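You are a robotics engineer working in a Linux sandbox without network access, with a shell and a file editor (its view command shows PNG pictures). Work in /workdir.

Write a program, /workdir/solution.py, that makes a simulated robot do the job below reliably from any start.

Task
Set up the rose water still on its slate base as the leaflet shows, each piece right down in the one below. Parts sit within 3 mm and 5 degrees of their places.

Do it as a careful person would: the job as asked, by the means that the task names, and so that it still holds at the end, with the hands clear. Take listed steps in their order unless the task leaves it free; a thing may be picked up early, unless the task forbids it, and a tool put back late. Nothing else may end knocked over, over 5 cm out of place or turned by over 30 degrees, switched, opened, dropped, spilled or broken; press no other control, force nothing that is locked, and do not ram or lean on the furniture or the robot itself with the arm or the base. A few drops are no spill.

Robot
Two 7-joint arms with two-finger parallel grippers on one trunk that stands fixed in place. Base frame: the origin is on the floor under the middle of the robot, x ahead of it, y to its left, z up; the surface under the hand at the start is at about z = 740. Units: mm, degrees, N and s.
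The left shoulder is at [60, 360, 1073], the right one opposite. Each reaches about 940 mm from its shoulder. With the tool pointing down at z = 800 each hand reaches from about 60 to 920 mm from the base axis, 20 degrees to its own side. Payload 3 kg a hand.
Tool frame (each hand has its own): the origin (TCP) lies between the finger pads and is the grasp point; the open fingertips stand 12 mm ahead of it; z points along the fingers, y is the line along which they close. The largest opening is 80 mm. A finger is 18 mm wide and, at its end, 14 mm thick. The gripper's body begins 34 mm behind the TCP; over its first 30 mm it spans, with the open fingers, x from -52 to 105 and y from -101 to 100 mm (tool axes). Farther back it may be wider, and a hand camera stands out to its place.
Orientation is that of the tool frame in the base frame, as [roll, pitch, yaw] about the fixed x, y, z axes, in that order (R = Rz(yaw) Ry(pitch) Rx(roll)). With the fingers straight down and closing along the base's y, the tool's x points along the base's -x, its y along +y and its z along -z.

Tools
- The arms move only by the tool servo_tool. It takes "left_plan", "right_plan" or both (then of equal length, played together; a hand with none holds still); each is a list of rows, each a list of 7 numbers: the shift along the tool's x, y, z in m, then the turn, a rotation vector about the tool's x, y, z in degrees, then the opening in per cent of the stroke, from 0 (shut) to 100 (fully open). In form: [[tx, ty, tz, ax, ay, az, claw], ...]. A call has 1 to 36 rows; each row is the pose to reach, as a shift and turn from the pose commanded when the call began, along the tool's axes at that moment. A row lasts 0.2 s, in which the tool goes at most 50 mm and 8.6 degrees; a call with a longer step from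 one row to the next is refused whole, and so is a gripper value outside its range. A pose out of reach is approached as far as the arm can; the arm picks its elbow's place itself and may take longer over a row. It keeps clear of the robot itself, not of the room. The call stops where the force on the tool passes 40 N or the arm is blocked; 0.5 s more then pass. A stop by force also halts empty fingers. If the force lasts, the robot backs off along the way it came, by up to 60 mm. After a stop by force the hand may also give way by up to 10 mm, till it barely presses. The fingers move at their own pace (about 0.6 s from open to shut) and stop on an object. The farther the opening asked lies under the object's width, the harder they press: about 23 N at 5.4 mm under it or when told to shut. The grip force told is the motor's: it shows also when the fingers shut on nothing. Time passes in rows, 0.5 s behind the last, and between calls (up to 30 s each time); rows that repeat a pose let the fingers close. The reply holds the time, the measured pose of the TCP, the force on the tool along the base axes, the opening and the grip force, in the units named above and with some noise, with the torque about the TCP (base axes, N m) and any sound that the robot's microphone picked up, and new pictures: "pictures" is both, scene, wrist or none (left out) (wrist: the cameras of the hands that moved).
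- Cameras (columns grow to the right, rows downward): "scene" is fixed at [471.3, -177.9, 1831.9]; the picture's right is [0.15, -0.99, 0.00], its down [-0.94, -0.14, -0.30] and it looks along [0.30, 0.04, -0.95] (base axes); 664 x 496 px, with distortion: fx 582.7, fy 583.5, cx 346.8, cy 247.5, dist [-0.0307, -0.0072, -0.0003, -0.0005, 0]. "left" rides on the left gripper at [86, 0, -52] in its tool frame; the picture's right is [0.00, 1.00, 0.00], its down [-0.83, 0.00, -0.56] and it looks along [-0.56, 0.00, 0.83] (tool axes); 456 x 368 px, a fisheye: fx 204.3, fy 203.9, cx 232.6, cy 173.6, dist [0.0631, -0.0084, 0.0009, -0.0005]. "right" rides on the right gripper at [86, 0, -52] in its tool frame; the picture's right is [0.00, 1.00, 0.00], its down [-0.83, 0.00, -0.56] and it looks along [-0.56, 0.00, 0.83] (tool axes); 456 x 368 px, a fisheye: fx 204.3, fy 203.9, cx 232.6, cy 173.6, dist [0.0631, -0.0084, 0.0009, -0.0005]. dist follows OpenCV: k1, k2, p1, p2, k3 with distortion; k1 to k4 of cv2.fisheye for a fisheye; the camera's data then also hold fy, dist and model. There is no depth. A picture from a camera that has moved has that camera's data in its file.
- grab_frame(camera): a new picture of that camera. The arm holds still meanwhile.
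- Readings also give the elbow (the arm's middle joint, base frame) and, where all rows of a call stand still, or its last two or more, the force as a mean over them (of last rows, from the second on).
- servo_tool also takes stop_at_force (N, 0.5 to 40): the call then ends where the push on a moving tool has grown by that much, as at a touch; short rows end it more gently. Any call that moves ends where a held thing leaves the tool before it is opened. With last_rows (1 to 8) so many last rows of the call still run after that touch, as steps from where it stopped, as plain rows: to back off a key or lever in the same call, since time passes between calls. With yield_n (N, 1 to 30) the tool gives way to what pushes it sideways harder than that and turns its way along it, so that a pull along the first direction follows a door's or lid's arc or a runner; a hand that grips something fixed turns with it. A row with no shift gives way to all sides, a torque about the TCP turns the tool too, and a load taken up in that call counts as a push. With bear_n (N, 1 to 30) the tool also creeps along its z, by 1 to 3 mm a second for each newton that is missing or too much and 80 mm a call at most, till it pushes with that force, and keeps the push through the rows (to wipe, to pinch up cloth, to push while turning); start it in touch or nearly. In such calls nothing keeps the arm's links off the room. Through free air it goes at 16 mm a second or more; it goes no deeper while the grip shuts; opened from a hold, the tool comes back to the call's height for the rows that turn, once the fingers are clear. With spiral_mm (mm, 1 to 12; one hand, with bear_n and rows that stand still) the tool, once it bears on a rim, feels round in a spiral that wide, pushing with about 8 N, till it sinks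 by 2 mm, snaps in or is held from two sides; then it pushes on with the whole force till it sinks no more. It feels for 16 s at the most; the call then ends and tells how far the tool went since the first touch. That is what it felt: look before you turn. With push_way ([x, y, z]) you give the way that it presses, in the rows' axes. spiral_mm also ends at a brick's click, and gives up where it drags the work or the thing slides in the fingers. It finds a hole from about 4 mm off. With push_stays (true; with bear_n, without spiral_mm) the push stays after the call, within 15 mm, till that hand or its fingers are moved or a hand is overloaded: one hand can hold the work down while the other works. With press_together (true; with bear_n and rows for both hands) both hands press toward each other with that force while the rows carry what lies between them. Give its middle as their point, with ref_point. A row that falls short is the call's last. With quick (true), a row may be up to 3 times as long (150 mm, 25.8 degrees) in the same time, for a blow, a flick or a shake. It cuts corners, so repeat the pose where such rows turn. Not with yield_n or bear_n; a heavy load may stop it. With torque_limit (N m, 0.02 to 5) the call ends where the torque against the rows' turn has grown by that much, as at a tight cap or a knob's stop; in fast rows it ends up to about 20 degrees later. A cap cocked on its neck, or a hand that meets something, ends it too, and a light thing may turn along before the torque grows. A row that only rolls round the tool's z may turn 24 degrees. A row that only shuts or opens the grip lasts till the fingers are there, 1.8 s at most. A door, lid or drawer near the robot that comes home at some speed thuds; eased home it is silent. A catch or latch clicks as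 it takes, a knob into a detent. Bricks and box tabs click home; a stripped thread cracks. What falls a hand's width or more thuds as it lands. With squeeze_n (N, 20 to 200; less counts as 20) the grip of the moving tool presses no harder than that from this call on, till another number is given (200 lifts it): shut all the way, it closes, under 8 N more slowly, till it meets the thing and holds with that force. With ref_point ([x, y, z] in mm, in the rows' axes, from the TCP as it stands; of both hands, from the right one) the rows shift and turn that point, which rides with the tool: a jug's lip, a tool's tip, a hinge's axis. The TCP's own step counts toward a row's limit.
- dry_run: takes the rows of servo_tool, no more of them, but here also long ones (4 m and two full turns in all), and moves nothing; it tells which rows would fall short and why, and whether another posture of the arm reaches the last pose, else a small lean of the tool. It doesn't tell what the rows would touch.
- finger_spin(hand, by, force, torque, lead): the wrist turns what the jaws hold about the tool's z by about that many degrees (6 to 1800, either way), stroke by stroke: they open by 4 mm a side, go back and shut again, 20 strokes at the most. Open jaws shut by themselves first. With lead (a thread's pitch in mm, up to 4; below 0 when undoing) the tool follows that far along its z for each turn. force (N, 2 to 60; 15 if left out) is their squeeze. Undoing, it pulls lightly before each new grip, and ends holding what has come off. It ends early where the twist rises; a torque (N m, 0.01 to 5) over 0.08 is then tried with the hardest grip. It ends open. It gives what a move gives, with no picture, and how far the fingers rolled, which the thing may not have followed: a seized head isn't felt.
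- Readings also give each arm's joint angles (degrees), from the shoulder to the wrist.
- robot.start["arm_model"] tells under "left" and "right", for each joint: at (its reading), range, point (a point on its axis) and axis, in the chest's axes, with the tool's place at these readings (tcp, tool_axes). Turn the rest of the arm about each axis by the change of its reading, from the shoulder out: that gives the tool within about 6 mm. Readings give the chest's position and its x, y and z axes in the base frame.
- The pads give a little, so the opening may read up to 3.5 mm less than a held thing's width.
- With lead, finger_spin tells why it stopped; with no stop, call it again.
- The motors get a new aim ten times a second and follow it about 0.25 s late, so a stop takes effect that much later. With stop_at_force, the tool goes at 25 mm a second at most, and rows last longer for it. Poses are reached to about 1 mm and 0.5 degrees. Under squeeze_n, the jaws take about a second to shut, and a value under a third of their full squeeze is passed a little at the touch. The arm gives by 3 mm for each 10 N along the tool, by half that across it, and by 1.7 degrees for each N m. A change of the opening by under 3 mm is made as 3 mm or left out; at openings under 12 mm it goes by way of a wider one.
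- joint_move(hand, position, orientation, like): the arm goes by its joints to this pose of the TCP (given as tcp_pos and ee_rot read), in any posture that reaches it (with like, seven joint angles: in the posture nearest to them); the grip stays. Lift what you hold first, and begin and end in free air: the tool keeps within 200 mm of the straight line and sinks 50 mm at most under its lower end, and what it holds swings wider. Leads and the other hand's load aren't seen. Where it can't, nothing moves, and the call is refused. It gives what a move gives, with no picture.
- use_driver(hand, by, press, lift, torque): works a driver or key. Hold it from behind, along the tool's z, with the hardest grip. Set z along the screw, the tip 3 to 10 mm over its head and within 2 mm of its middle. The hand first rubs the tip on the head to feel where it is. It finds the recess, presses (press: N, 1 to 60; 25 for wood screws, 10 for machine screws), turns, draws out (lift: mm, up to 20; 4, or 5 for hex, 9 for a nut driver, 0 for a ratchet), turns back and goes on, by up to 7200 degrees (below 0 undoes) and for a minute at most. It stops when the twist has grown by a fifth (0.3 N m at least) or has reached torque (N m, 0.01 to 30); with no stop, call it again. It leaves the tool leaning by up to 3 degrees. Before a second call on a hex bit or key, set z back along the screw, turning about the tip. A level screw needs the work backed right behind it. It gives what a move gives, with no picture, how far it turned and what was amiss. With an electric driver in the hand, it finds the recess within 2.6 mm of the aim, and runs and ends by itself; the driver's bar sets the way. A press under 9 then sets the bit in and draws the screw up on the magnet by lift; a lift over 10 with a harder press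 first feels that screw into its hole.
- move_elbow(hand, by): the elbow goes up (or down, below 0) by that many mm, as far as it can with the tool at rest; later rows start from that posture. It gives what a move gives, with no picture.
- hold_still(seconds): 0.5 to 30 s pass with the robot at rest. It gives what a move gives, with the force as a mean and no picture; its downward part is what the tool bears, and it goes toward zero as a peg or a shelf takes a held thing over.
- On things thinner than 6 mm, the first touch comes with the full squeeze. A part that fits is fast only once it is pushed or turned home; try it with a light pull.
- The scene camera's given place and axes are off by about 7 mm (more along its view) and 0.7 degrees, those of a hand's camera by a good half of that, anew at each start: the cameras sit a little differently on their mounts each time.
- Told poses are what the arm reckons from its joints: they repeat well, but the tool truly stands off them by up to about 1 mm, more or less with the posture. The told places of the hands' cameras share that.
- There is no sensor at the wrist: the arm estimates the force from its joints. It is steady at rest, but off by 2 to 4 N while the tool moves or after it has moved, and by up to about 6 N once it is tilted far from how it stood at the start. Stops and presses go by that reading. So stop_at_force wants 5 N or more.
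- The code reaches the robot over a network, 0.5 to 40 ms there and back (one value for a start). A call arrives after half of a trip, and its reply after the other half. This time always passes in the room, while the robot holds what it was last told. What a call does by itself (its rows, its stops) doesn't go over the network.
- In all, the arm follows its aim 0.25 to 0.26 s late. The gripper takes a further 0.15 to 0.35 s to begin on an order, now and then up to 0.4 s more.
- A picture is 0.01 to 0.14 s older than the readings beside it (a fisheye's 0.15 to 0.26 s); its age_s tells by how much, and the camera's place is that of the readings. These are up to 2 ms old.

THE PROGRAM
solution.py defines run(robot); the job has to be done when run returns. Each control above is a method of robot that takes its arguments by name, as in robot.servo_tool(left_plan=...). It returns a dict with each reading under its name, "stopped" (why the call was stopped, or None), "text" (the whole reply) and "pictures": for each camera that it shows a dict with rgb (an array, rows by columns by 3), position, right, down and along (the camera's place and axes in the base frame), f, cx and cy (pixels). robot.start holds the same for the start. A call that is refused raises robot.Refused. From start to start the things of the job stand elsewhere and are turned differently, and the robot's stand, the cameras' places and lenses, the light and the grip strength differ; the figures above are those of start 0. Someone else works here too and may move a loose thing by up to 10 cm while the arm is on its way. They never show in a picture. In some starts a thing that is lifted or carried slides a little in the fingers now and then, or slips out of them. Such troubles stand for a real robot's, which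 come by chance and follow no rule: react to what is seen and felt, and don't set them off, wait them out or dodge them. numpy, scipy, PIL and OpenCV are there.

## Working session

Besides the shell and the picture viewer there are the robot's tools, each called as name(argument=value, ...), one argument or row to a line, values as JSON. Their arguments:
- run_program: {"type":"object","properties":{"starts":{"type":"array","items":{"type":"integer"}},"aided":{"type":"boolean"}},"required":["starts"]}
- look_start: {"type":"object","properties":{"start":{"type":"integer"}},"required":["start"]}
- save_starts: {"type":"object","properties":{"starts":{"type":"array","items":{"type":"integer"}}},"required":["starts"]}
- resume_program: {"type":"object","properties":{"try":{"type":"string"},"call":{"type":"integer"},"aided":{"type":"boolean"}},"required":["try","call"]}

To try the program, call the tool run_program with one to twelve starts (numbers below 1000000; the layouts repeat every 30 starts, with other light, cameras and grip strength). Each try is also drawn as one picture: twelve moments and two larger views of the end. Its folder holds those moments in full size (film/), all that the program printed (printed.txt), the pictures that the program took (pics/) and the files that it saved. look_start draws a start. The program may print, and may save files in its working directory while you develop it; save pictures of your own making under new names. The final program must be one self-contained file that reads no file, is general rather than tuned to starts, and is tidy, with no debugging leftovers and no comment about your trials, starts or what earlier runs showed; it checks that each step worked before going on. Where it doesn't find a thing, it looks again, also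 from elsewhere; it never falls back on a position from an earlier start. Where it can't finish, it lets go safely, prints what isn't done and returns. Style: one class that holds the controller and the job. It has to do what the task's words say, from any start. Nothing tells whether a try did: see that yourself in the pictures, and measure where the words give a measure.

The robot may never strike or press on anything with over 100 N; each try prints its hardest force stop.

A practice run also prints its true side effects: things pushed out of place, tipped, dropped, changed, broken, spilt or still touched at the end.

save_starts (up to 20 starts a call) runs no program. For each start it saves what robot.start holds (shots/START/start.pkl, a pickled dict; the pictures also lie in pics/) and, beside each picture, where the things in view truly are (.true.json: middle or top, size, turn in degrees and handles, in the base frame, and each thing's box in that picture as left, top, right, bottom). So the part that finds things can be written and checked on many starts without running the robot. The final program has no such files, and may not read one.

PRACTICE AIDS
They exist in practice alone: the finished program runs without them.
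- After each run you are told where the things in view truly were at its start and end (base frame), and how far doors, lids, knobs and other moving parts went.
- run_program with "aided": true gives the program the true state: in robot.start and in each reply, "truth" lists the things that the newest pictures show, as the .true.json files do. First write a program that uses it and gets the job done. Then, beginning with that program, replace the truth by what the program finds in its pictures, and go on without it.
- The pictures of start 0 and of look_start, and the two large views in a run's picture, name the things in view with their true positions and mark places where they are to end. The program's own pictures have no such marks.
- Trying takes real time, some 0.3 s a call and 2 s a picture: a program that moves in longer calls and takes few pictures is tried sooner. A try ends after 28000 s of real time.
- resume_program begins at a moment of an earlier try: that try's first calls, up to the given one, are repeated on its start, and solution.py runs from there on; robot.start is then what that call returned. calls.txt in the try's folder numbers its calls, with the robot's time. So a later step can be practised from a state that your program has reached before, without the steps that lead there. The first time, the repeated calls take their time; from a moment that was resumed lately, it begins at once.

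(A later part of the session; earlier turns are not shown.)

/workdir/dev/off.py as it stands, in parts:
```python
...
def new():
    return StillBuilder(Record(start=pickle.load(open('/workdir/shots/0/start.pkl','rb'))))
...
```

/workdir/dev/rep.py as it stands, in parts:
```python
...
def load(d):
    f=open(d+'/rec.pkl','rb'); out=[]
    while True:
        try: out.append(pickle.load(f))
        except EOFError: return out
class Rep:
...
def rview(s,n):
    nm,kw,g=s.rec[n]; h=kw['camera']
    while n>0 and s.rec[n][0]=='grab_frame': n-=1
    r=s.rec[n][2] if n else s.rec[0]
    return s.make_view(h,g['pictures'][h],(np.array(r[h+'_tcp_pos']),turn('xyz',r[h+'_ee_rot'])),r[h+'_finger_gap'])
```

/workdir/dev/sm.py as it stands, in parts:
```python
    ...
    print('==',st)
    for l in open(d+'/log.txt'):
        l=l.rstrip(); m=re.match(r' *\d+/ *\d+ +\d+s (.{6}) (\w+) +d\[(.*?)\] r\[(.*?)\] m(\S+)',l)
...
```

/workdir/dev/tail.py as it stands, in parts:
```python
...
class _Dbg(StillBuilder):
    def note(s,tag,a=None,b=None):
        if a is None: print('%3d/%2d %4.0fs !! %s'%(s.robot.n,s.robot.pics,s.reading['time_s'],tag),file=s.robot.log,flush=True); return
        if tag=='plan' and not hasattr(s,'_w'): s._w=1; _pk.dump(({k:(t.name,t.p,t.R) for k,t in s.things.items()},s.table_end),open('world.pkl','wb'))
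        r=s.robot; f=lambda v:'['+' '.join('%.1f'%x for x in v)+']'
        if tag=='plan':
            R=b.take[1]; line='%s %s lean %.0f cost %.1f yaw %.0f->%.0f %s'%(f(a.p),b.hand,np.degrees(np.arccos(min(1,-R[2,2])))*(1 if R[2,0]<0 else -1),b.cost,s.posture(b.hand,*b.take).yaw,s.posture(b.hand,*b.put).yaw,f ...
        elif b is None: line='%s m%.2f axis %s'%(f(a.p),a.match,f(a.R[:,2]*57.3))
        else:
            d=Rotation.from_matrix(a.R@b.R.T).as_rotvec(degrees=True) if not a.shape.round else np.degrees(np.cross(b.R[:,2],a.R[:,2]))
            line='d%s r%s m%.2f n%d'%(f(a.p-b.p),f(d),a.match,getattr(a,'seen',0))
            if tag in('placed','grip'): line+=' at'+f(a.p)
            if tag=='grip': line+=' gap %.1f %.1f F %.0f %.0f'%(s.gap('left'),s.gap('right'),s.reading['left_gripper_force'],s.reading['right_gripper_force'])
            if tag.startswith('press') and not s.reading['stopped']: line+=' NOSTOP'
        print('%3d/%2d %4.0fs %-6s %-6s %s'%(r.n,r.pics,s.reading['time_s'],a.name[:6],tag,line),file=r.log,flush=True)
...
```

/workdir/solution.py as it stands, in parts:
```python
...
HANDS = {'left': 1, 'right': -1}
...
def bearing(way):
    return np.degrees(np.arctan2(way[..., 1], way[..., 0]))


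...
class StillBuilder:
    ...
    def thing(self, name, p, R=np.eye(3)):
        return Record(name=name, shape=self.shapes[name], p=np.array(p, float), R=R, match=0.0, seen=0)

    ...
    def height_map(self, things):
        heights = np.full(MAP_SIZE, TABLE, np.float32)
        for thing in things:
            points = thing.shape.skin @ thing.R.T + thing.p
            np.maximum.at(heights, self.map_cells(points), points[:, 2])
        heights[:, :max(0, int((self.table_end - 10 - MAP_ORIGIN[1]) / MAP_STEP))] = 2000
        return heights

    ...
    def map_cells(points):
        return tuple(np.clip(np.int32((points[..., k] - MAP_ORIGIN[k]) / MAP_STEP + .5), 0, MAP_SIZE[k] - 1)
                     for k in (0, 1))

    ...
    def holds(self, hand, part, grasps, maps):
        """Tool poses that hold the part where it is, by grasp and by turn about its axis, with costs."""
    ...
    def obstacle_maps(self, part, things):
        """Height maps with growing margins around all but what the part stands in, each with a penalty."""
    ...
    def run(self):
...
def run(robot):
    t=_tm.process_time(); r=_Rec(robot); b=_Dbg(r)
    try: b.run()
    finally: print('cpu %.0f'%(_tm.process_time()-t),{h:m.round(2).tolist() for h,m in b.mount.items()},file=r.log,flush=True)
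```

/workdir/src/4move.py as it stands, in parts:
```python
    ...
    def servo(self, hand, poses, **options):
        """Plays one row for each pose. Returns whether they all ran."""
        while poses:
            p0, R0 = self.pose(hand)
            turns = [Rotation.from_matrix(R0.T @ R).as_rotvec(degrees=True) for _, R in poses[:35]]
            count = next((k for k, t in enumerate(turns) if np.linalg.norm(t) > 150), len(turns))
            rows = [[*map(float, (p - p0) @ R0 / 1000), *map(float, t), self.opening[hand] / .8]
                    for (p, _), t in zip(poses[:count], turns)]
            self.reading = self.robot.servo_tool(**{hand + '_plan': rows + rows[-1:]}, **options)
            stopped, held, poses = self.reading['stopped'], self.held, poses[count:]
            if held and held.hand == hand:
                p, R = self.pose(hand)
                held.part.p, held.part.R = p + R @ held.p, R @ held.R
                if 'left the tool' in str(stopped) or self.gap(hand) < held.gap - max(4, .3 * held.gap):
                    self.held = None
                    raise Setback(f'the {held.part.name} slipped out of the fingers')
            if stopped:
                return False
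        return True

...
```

```bash
cd /workdir/dev; cat > slips.py <<'E'
# readings round each slip
from rep import *
import re
for d in sorted(glob.glob('/workdir/runs/01[4-9]_start*')+glob.glob('/workdir/runs/02*_start*')):
    if len(sys.argv)>1 and d.split('/')[-1]<sys.argv[1]: continue
    txt=open(d+'/log.txt').read()
    S=re.findall(r'(\d+)/ *\d+ +\d+s !! the (.*) slipped',txt)
    if S: rec=load(d)
    for n,name in S:
        n=int(n); h='left' if 'left_plan' in rec[n][1] else 'right'
        g=int(re.findall(r'(\d+)/.*%s +grip'%name[:6],txt[:txt.index('%d/'%n)])[-1])
        print(d[-11:],name,'grip at',np.array(rec[g-1][2][h+'_tcp_pos']),'gap %.1f'%rec[g-1][2][h+'_finger_gap'])
        for k in range(max(g+1,n-1),n+1):
            r=rec[k][2]
            if rec[k][0]=='servo_tool': print('    ',k,'t+%.1f'%(r['time_s']-rec[g][2]['time_s']),np.array(r[h+'_tcp_pos']),'gap',r[h+'_finger_gap'],'rows',len(rec[k][1][h+'_plan']),str(r['stopped'])[:24],re.findall(r'(?:sound|heard)[^\n]*',r['text'])[:1])
E
python3 slips.py
```

```text
/014_start1 boiler grip at [664.7 370.4 825.6] gap 58.8Traceback (most recent call last):
  File "/workdir/dev/slips.py", line 15, in <module>
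    if rec[k][0]=='servo_tool': print('    ',k,'t+%.1f'%(r['time_s']-rec[g][2]['time_s']),np.array(r[h+'_tcp_pos']),'gap',r[h+'_finger_gap'],'rows',len(rec[k][1][h+'_plan']),str(r['stopped'])[:24],re.findall(r'(?:sound|heard)[^\n]*',r['text'])[:1])
                                                                     ~~~~~~~~~^^^^^^^^^^
KeyError: 'time_s'
```

```bash
cd /workdir/dev; sed -i "s/rec\[g\]\[2\]\['time_s'\]/rec[g-1][2]['time_s']/" slips.py; python3 slips.py; python3 - <<'E'
from rep import *
r=load('/workdir/runs/018_start15'); print(r[219][2]['text']); print(r[220][2]['text'][-700:])
E
```

```text
/014_start1 boiler grip at [664.7 370.4 825.6] gap 58.8
     78 t+1.7 [665.  371.1 841.7] gap 58.8 rows 6 None []
     79 t+3.7 [705.5 286.5 899.6] gap 17.2 rows 18 stopped in row 8 (left h []
/014_start2 onion head grip at [906.9 306.4 801.4] gap 16.2
     106 t+1.7 [907.5 306.8 816.8] gap 16.2 rows 6 None []
     107 t+2.9 [907.7 306.8 847. ] gap 0.0 rows 16 stopped in row 3 (left h []
015_start11 bottle grip at [623.3  14.  795.9] gap 53.3
     220 t+1.8 [622.9  13.3 811.6] gap 53.3 rows 6 None []
     221 t+4.6 [761.3  75.8 853.6] gap 27.4 rows 11 stopped in row 11 (left  []
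/015_start8 coil cooler grip at [ 638.3 -162.1  837.3] gap 53.5
     230 t+1.8 [ 638.2 -162.5  852.5] gap 53.5 rows 6 None []
     231 t+3.8 [688.9 -89.9 907.5] gap 0.0 rows 11 stopped in row 7 (right  []
018_start15 petal column grip at [709.2 193.5 774.8] gap 57.2
     129 t+1.7 [709.3 193.2 790.9] gap 57.2 rows 6 None []
     130 t+3.0 [721.2 169.8 813.5] gap 46.1 rows 18 stopped in row 5 (left h []
018_start15 coil cooler grip at [ 650.7 -283.3  816.9] gap 52.7
     218 t+1.8 [ 650.2 -283.2  833.1] gap 52.7 rows 6 None []
     219 t+4.7 [ 686.9 -115.5  920.9] gap 39.1 rows 28 stopped in row 13 (right []
018_start16 onion head grip at [875.5 144.  801.2] gap 16.4
     120 t+1.9 [875.7 143.8 817.9] gap 16.4 rows 6 None []
     121 t+4.0 [866.1 129.7 925.3] gap 0.0 rows 16 stopped in row 8 (left h ['heard: thud']
018_start17 stove sleeve grip at [631.4  71.  763.4] gap 58.4
     65 t+5.6 [778.8 -36.7 817.7] gap 4.8 rows 8 stopped in row 5 (right  []
018_start18 onion head grip at [697.6 260.4 800.5] gap 16.8
     149 t+1.7 [697.5 260.6 816.1] gap 16.8 rows 6 None []
     150 t+4.5 [745.2 146.1 895.2] gap 0.0 rows 21 stopped in row 11 (left  []
time_s: 386.1
left_tcp_pos: [427.7, 508.8, 1088.6]
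left_ee_rot: [-179.9, 0.0, -157.6]
left_contact_force: [-0.4, 0.3, 0.5]
left_torque: [-0.09, -0.12, 0.0]
left_finger_gap: 67.9
left_gripper_force: 0.1
left_joint angles: [-12.5, -27.7, -8.7, 143.6, -4.4, 63.9, 4.1]
left_elbow: [-16.1, 355.8, 1391.0]
right_tcp_pos: [686.9, -115.5, 920.9]
right_ee_rot: [-179.8, 12.2, -152.7]
right_contact_force: [1.4, -0.8, 0.1]
right_torque: [0.19, 0.2, 0.04]
right_finger_gap: 39.1
right_gripper_force: 0.1
right_joint angles: [22.2, 26.4, -1.1, 108.8, 3.0, 32.7, -8.4]
right_elbow: [259.0, -280.1, 1319.1]
right joints allow a turn about the tool's z of: [160.0, -230.0]
chest position: [-0.2, -0.1, 1072.8]
chest axes: [[1.0, -0.0001, 0.0002], [0.0001, 1.0, 0.0], [-0.0002, 0.0, 1.0]]
stopped in row 13 (right hand): the held thing left the tool; the commanded pose is now the measured one
, 0.0, -157.6]
left_contact_force: [-0.2, 0.5, 0.3]
left_torque: [-0.11, -0.17, -0.05]
left_finger_gap: 67.9
left_gripper_force: 0.1
left_joint angles: [-12.5, -27.7, -8.7, 143.6, -4.4, 63.9, 4.1]
left_elbow: [-16.1, 355.8, 1391.0]
right_tcp_pos: [687.2, -115.6, 950.7]
right_ee_rot: [-179.9, 12.2, -152.7]
right_contact_force: [1.7, 1.4, 0.0]
right_torque: [-0.09, 0.3, 0.1]
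right_finger_gap: 0.0
right_gripper_force: 10.8
right_joint angles: [22.2, 23.7, -1.1, 108.1, 2.7, 36.1, -8.1]
right_elbow: [247.9, -284.9, 1328.8]
right joints allow a turn about the tool's z of: [160.0, -230.0]
chest position: [0.0, -0.1, 1072.8]
chest axes: [[1.0, 0.0, 0.0], [0.0, 1.0, 0.0], [0.0, 0.0, 1.0]]
heard: thud
```

```bash
cd /workdir/dev; cat > st.py <<'E'
from rep import *
import os
def st(run,n):
    """state of a dev run at a call (cached), on the current code"""
    d='/workdir/runs/'+run; f='/tmp/st_%s_%d.pkl'%(run,n)
    if not os.path.exists(f):
        code=open(d+'/solution.py').read(); ns={}; cwd=os.getcwd(); os.chdir('/tmp'); exec(code,ns)
        r=Rep(d,n); r.pics=0; r.log=open('/dev/null','w'); b=ns['_Dbg'](r); ns['print']=lambda *a,**k:None
        try: b.run()
        except Stop: pass
        os.chdir(cwd)
        pickle.dump(dict(mount={h:m.tolist() for h,m in b.mount.items()},table_end=float(b.table_end),seated=list(b.seated),opening=b.opening,shoulder={h:m.tolist() for h,m in b.shoulder.items()},
          things={k:(t.name,t.p.tolist(),t.R.tolist()) for k,t in b.things.items()},pressed=b.pressed_home,shifted=b.slate_shifted),open(f,'wb'))
    S=pickle.load(open(f,'rb')); s=new(); s.mount={h:np.array(m) for h,m in S['mount'].items()}; s.shoulder={h:np.array(m) for h,m in S['shoulder'].items()}
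    s.table_end=S['table_end']; s.seated=set(S['seated']); s.pressed_home=S['pressed']; s.things={k:s.thing(a,p,np.array(R)) for k,(a,p,R) in S['things'].items()}
    s.rec=load(d); s.note=lambda *a:None
    return s
def views(s,a,b): return [rview(s,n) for n in range(a,b+1) if s.rec[n][0]=='grab_frame']
def top(s,f='/tmp/a.png',extra=None):
    h=s.height_map(s.things.values()); im=cv2.applyColorMap(np.uint8(np.clip(h-740,0,255)),cv2.COLORMAP_TURBO); im[h<=740]=255
    if extra is not None: im[s.map_cells(extra)]=0
    cv2.imwrite(f,im[::-1,::-1])
E
cat > d9.py <<'E'
from st import *
s=st('018_start16',143)
for k,t in s.things.items(): print(k,t.p,'%.0f'%bearing(t.R[:,0]))
part=s.things['onion head']; maps=s.obstacle_maps(part,list(s.things.values()))
G=[g for g in s.part_grasps[part.name] if g.lean<45]
for h in HANDS:
    p,R,c,y=s.holds(h,part,G,maps); p,R,c0,y=s.holds(h,part,G,[])
    print(h,np.isfinite(c).sum(),c.min(),np.isfinite(c0).sum())
E
python3 d9.py & python3 -c "
from st import *
st('018_start17',85); st('018_start18',171)"; wait
```

```text
slate [771.88 -63.95 740.  ] -101
leaflet [947.75 525.49 740.  ] -90
other leaflet [ 993.53 -254.59  740.  ] -91
small ring [781.51  -9.81 756.  ] -0
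large ring [ 759.85 -128.11  756.  ] 0
boiler [780.85  -9.36 793.  ] 0
coil cooler [ 666.27 -405.92  740.  ] 0
petal column [782.18  -9.37 875.  ] 0
pipe [ 796.54 -340.48  752.  ] -59
pipe rest [ 796.54 -340.48  740.  ] -59
stove sleeve [781.53 -10.48 756.  ] 0
tea light [781.43 -10.35 756.  ] 0
bottle [ 601.15 -117.91  740.  ] -0
glass dome [801.3  456.09 740.  ] -0
cooler block [ 630.16 -285.26  740.  ] -0
onion head [870.99  79.02 740.  ] -0
rose [656.01 502.9  740.  ] -0
left 0 inf 37
right 0 inf 0
```

View /workdir/runs/018_start16/film.png

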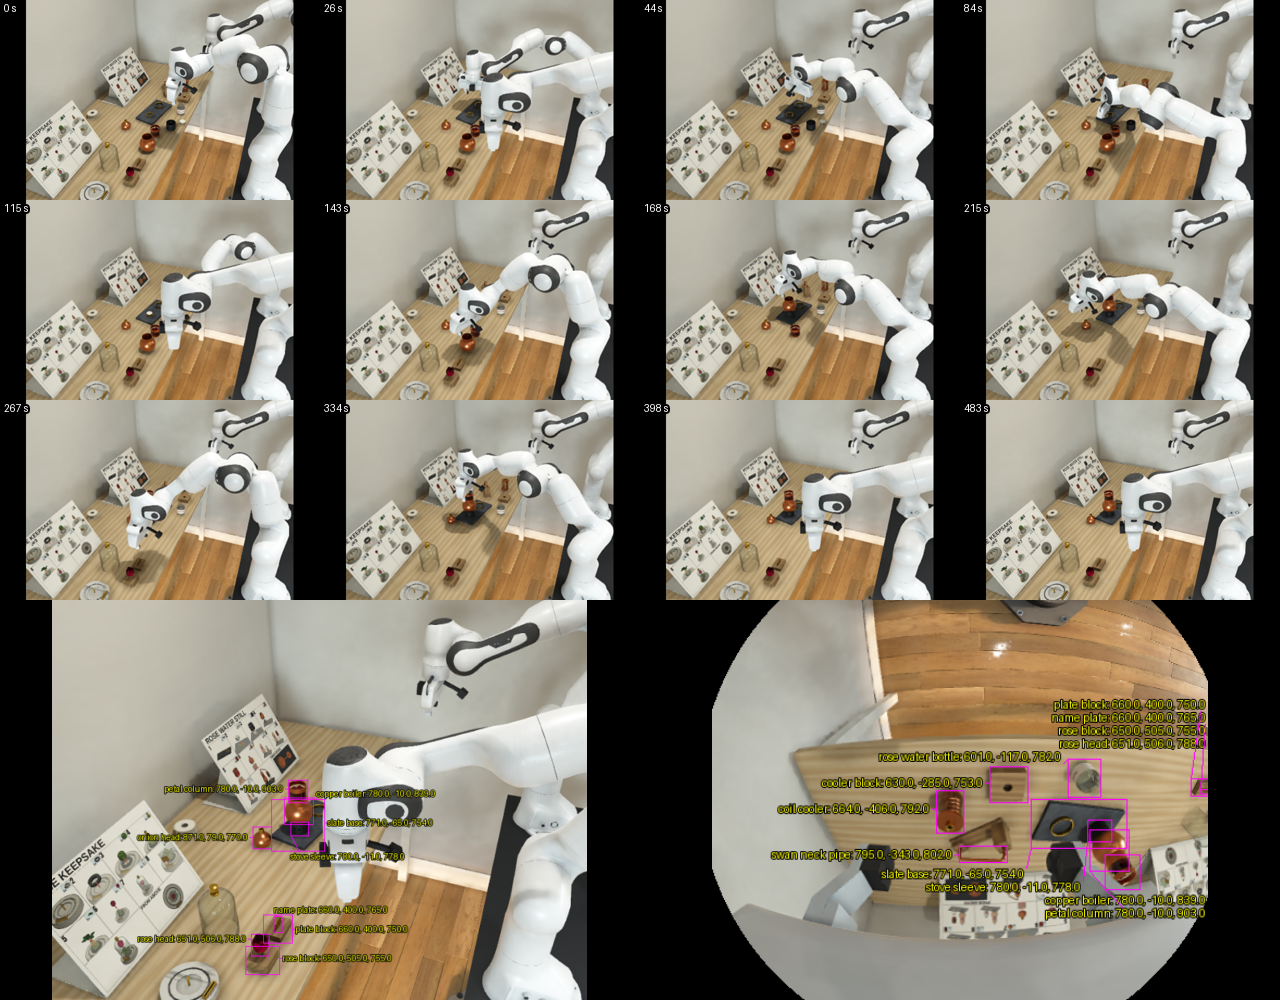

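```bash
cd /workdir; wc -l src/*; cat mk.sh; cat src/0head.py src/1init.py
```

```text
  235 src/0head.py
   21 src/1init.py
  417 src/2see.py
  314 src/3plan.py
  114 src/4move.py
  440 src/5job.py
    2 src/9run.py
 1543 total
#!/bin/bash
cd /workdir
if [ "$1" = final ]; then cat src/[0-9]*.py > solution.py; else cat src/[0-8]*.py dev/tail.py > solution.py; fi
python3 -c "import ast;ast.parse(open('solution.py').read())" && wc -l solution.py
"""Sets up the rose water still on its slate base.

Things are found by colour in several hand-camera pictures and then measured by
fitting their outlines. Lengths are in mm, angles in degrees, in the base frame.
"""
from types import SimpleNamespace as Record

import cv2
import numpy as np
from scipy import ndimage
from scipy.spatial.transform import Rotation, Slerp

TABLE, TABLE_FRONT = 740.0, 532.0
UP = np.array([0.0, 0.0, 1.0])
HANDS = {'left': 1, 'right': -1}
OTHER_HAND = {'left': 'right', 'right': 'left'}

# Shapes in their own frame, with the origin under the middle of the foot.
#   rims: visible circles (r, z); walls: outlines (r, z) that show as silhouettes;
#   solid: opaque sections (r, z); boxes: (x0, x1, y0, y1, z0, z1); tube: centre line (x, z);
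#   rings: (colour, weight, r, z) and marks: (colour, weight, xs, ys, z) are colour probes.
SHAPES = {
    'tea light': dict(
        rims=[(19, 0), (19, 16)], walls=[[(19, 0), (19, 16)]],
        solid=[[(0, 0), (19, 0), (19, 16), (0, 16)]],
        rings=[('white', 1, 12, 16), ('white', -1, 30, 16)]),
    'stove sleeve': dict(
        rims=[(29, 0), (29, 45), (26, 45), (26, 0)], walls=[[(29, 0), (29, 45)]],
        solid=[[(26, 0), (29, 0), (29, 45), (26, 45)]],
        rings=[('dark', .5, 25, 40), ('dark', .5, 25, 16), ('dark', -1, 44, 24)]),
    'boiler': dict(
        rims=[(24.6, 0), (29.5, 92), (26.3, 92), (29.5, 72)],
        walls=[[(29.5, 72), (29.5, 92)], [(24.6, 0), (24.6, 6)],
               [(33, 8), (40, 17), (44.3, 28), (45.4, 39), (44, 50), (39.4, 61), (31, 71)]],
        solid=[[(0, 0), (24.6, 0), (24.6, 6), (30, 6), (33, 8), (40, 17), (44.3, 28), (45.4, 39),
                (44, 50), (39.4, 61), (29.5, 72), (29.5, 92), (26.3, 92), (26.3, 10), (0, 10)]],
        rings=[('copper', .6, 39, 40), ('copper', .4, 25, 88), ('copper', -1, 62, 40)]),
    'petal column': dict(
        rims=[(25.5, 0), (29.5, 10), (29.5, 17.5), (29.5, 42.5), (29.5, 56), (26.3, 56), (26.3, 42.5)],
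        walls=[[(25.5, 0), (25.5, 10)], [(29.5, 10), (29.5, 17.5)], [(29.5, 42.5), (29.5, 56)]],
        solid=[[(0, 0), (25.5, 0), (25.5, 10), (29.5, 10), (29.5, 17.5), (23, 17.5), (23, 36), (0, 36)],
               [(26.3, 42.5), (29.5, 42.5), (29.5, 56), (26.3, 56)]],
        rings=[('red', .6, 12, 32), ('copper', .3, 27, 48), ('copper', .3, 24, 16), ('copper', -1, 46, 32)]),
    'onion head': dict(
        rims=[(25.5, 0), (29.5, 10), (29.5, 22), (8.3, 60), (5.8, 60), (8.3, 46)],
        walls=[[(25.5, 0), (25.5, 10)], [(29.5, 10), (29.5, 22)], [(8.3, 46), (8.3, 60)],
               [(29.3, 22), (28.2, 27), (25.2, 32), (19.4, 37.6), (13.6, 42), (8.5, 46)]],
        solid=[[(0, 0), (25.5, 0), (25.5, 10), (29.5, 10), (29.5, 22), (28.2, 27), (25.2, 32),
                (19.4, 37.6), (8.3, 46), (8.3, 60), (5.8, 60), (5.8, 46), (0, 46)]],
        rings=[('copper', .9, 22, 16), ('brass', .3, 4, 56), ('red', -.5, 12, 32), ('copper', -1, 42, 16)]),
    'bottle': dict(
        rims=[(27.2, 15), (27.2, 47.5), (13.4, 85)],
        walls=[[(27, 0), (27, 52), (24, 60), (13, 68)], [(12.3, 68), (12.3, 82)]],
        solid=[[(26, 15), (27.2, 15), (27.2, 47.5), (26, 47.5)]],
        rings=[('grey', .6, 18, 16), ('grey', .4, 20, 40), ('dark', -.5, 20, 32), ('grey', -1, 44, 24)]),
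    'coil cooler': dict(
        rims=[(8.5, 0), (27, 14), (27, 22.5), (27, 84), (27, 91.4), (8.3, 105), (5.8, 105), (8.3, 91.4)],
        walls=[[(8.5, 0), (8.5, 14)], [(27, 14), (27, 22.5)], [(27, 84), (27, 91.4)],
               [(8.3, 91.4), (8.3, 105)]],
        solid=[[(0, 0), (8.5, 0), (8.5, 14), (27, 14), (27, 22.5), (0, 22.5)],
               [(0, 84), (27, 84), (27, 91.4), (8.3, 91.4), (8.3, 105), (5.8, 105), (5.8, 91.4), (0, 91.4)]],
        rings=[('copper', .7, 20, 88), ('copper', .3, 18, 24), ('brass', .3, 4, 104), ('copper', -1, 40, 88)]),
    'pipe': dict(
        tube=[(-60.3, 54), (-60.3, 85), (-58.3, 91.6), (-53.3, 94.7), (-46.3, 94.3), (53.7, 48.3),
              (58.8, 43), (60.3, 36), (60.3, 3)],
        marks=[('copper', 1, (-50,), (0,), 95), ('copper', 1, (-25,), (0,), 84), ('copper', 1, (0,), (0,), 72),
               ('copper', 1, (25,), (0,), 61), ('copper', 1, (50,), (0,), 49), ('copper', 1, (61,), (0,), 28),
               ('copper', -2, (-40,), (-14, 14), 92), ('copper', -2, (0,), (-14, 14), 72),
               ('copper', -2, (50,), (-14, 14), 49)]),
    'pipe rest': dict(
        boxes=[(-78, 78, -25, 25, 0, 8), (-78, -44, -17, 17, 8, 75), (44, 78, -17, 17, 8, 24)]),
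    'slate': dict(
        boxes=[(-124.6, 124.6, -64.6, 64.6, 2, 16)],
        marks=[('slate', 1, (-115, -95, -15, 15, 115), (-55, -40, 40, 55), 16),
               ('slate', -.5, (-110, -40, 40, 110), (-80, 80), 16), ('slate', -.5, (-140, 140), (-50, 0, 50), 16),
               ('brass', .2, (-77, -33), (0,), 20), ('brass', .2, (-55,), (-22, 22), 20),
               ('brass', .2, (35, 95), (0,), 24), ('brass', .2, (65,), (-30, 30), 24)]),
    'small ring': dict(
        rims=[(25.2, 5), (20.2, 4.7)], solid=[[(20.2, 0), (25.2, 0), (25.2, 4.7), (20.2, 4.7)]]),
    'large ring': dict(
        rims=[(31.8, 11.8), (27.7, 11.1)], solid=[[(27.7, 0), (31.8, 0), (31.8, 11.1), (27.7, 11.1)]]),
    'cooler block': dict(
        boxes=[(-37.5, 37.5, -37.5, 37.5, 0, 26)], rims=[(10, 26)],
        rings=[('shade', 1, 4, 24), ('shade', -1, 20, 24), ('grey', -1, 20, 24), ('copper', -1, 20, 24)]),
    'leaflet': dict(
        sheet=(420, 135, 265),
        marks=[('white', 1, range(-200, 201, 50), (4,), 8), ('white', .5, (-200, 200), (24,), 48),
               ('white', -1, range(-200, 201, 50), (-14,), 0), ('white', -.5, (-226, 226), (12,), 24)]),
    'glass dome': dict(
        walls=[[(48, 0), (48, 105), (42, 128), (26, 143), (10, 148), (10, 165)]], rims=[(48, 0)],
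        rings=[('brass', 1, 4, 160), ('brass', -1, 24, 160)]),
    'rose': dict(
        walls=[[(42, 0), (42, 30), (25, 32), (25, 92)]],
        rings=[('red', 1, 8, 72), ('red', -1, 36, 72), ('copper', -1, 36, 48)]),
}
TUBE_RADIUS = 3.8
PIPE_IN_REST, COOLER_IN_BLOCK = 12.0, 10.0

# The leaflet's order. For each part: the piece that it goes into, the height of its foot over that
# piece's foot, and how deep it goes in.
PARTS = {name: Record(seat=seat, rise=rise, depth=depth) for name, seat, rise, depth in [
    ('tea light', 'small ring', 0, 5), ('stove sleeve', 'small ring', 0, 5), ('boiler', 'stove sleeve', 37, 8),
    ('petal column', 'boiler', 82, 10), ('onion head', 'petal column', 46, 10), ('bottle', 'large ring', 0, 12),
    ('coil cooler', 'bottle', 68.7, 14), ('pipe', 'coil cooler', 91.5, 13.5)]}
STACKS = (tuple(PARTS)[:5], tuple(PARTS)[5:])

# Heights at which a thing is gripped, the surest first; its width there; the hardest squeeze for it in N.
GRIPS = {name: Record(heights=heights, width=width, squeeze=squeeze) for name, heights, width, squeeze in [
    ('tea light', (18.5,), 38, 20), ('stove sleeve', (23, 32), 58, 30), ('boiler', (85.5,), 59, 35),
    ('petal column', (33, 50), 59, 30), ('onion head', (59,), 17, 30), ('bottle', (54,), 54, 30),
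    ('coil cooler', (75, 87), 54, 30), ('pipe', (69,), 8, 45), ('large ring', (14.5,), 63, 45)]}
# Tilts at which a round part can come to rest.
RESTING_TILTS = {'tea light': (15, 90), 'stove sleeve': (15, 90), 'boiler': (20, 35, 50, 65, 80, 95, 108),
                 'petal column': (15, 75, 90), 'onion head': (15, 68, 90, 108, 125), 'bottle': (15, 75, 90, 105),
                 'coil cooler': (37, 75, 90, 105)}
RINGS = {'small ring': (-55.3, 0, 16), 'large ring': (65.2, 0, 16)}
PIPE_SLOPE = np.array([.908, 0, -.418])
FINGER_PLAY, EMPTY_HEIGHT, CARRY_CLEARANCE = 14.0, 130.0, 22.0
RELAY_COST = 4.0
USUAL_LEAN, STEEPEST = 45.0, 63.0
SURVEY = [(640, 380), (770, 320), (750, 70), (640, 150)]
PARK = {'left': (430, 510, 1090), 'right': (450, -370, 1090)}
FAINT_MATCH, GOOD_MATCH, SURE_MATCH, PIPE_MATCH = .25, .38, .47, .58
FINDING_ORDER = ('boiler', 'coil cooler', 'onion head', 'rose', 'petal column', 'pipe', 'stove sleeve', 'tea light',
                 'bottle', 'glass dome', 'cooler block')

# Offsets along and across the camera's view at which a part that does not go in is tried.
NUDGES = [(0, 0), (0, 0), (-1.4, 0), (1.4, 0), (0, 1.2), (0, -1.2), (-2.8, 0), (2.8, 0),
          (-1.8, 1.6), (-1.8, -1.6), (1.8, 1.6), (1.8, -1.6)]

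# The hand behind the fingers, as boxes in the tool frame.
HAND_BOXES = [(-22, 22, -102, 102, -55, -34), (-32, 32, -102, 102, -105, -55), (-53, -30, -17, 17, -80, -34),
              (72, 106, -15, 15, -78, -40), (30, 72, -6, 6, -90, -56), (-46, 46, -88, 46, -150, -100),
              (-45, 45, -45, 45, -250, -150)]
UPPER_ARM, FOREARM, WRIST_OFFSET, HAND_LENGTH = 326.6, 392.8, 88.0, 207.0

# Grid of the obstacles' height map: first cell, spacing, cells along x and y.
MAP_ORIGIN, MAP_STEP, MAP_SIZE = np.array([450.0, -850.0]), 2.0, (380, 850)

# Grid of the colour search: first cell, spacing, cells along x and y.
GRID_ORIGIN, GRID_STEP, GRID_SIZE = np.array([500.0, -680.0]), 4.0, (160, 350)

# Standard deviations of a fit: shifts along, then turns about the three axes.
STANDING = (20, 20, 0, 0, 0, 0)
TURNED = (20, 20, 0, 0, 0, 10)
FIXED = (0, 0, 0, 0, 0, 0)
LOOSE = (20, 20, 10, 5, 5, 2)
LYING = (20, 20, 2, 3, 3, 10)
MOUNT = (5, 5, 5, .5, .5, .5)
MOUNT_PLACE = (3, 3, 3, 0, 0, 0)
GRIPPED = (.2, .5, .2, .3, .1, .5)
IN_HAND = (2, .5, 3, .5, 1.5, .5)


def turn(axis, angle):
    return Rotation.from_euler(axis, angle, degrees=True).as_matrix()


def spin(vector):
    return Rotation.from_rotvec(vector, degrees=True).as_matrix()


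def tool_axes(yaw, lean=0.0):
    """Fingers down and leaning toward the yaw; the camera is on the side away from it."""
    return turn('z', yaw) @ turn('y', -lean) @ np.diag([-1.0, 1.0, -1.0])


def angle_between(a, b):
    return np.degrees(Rotation.from_matrix(a.T @ b).magnitude())


def unit(v):
    return v / (np.linalg.norm(v, axis=-1, keepdims=True) + 1e-9)


def ramp(x, low, high):
    return np.clip((x - low) / (high - low), 0, 1)


def circle(r, z, count):
    a = np.linspace(0, 2 * np.pi, count, endpoint=False)
    return np.c_[r * np.cos(a), r * np.sin(a), np.full(count, z)]


def along(line, step):
    """Evenly spread points and their directions on a polyline."""
    points, ways = [], []
    for a, b in zip(np.array(line[:-1], float), np.array(line[1:], float)):
        count = max(1, int(round(np.linalg.norm(b - a) / step)))
        points.append(a + (b - a) * ((np.arange(count) + .5) / count)[:, None])
        ways.append(np.tile(unit(b - a), (count, 1)))
    return np.vstack(points), np.vstack(ways)


def box_skin(box, step):
    axes = [np.linspace(a, b, int(np.ceil((b - a) / step)) + 1) for a, b in zip(box[::2], box[1::2])]
    points = np.stack(np.meshgrid(*axes), -1).reshape(-1, 3)
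    return points[(np.isclose(points, box[::2]) | np.isclose(points, box[1::2])).any(1)]


def seats_of(name):
    return ('onion head', 'coil cooler') if name == 'pipe' else (PARTS[name].seat,)


def least_match(name):
    """The share of a part's edges that must show; those of the black sleeve are faint on the slate."""
    return FAINT_MATCH if name == 'stove sleeve' else GOOD_MATCH


def tilt_of(R):
    """The angle between a frame's z and the vertical."""
    return np.degrees(np.arccos(np.clip(R[..., 2, 2], -1, 1)))


def bearing(way):
    return np.degrees(np.arctan2(way[..., 1], way[..., 0]))


def is_upright(thing):
    return thing.shape.round and tilt_of(thing.R) < 1


def has_fallen(thing):
    return thing.shape.round and tilt_of(thing.R) > 20


def cheapest(plans):
    return min(filter(None, plans), key=lambda plan: plan.cost, default=None)


def sample(image, uv, mode=cv2.INTER_LINEAR):
    uv = np.ascontiguousarray(uv, np.float32)
    return cv2.remap(image, uv, None, mode, borderMode=cv2.BORDER_REPLICATE)


class Setback(Exception):
    """A step did not go as planned; the table has to be looked at again."""


class StillBuilder:
    def __init__(self, robot):
        self.robot, self.reading = robot, robot.start
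        self.shapes = {name: self.build_shape(**spec) for name, spec in SHAPES.items()}
        self.part_grasps = {name: self.grasps(name) for name in GRIPS}
        self.hand_skin = np.vstack([box_skin(box, 11 if box[5] > -60 else 18) for box in HAND_BOXES])
        self.ball_skin = np.vstack([circle(58 * np.sin(a), -58 * np.cos(a), int(20 * np.sin(a)) + 1)
                                    for a in np.linspace(0, np.pi / 2, 6)])
        chest = np.array(self.reading['chest position'])
        self.shoulder = {hand: chest + self.reading['arm_model'][hand]['point'][0] for hand in HANDS}
        self.mount = {hand: np.zeros(6) for hand in HANDS}
        self.opening = {hand: 80.0 for hand in HANDS}
        self.table_end = -575.0
        self.calibrated = self.slate_shifted = False
        self.things, self.seated, self.pressed_home, self.misses = {}, set(), [], []
        self.held = self.origin = None
```

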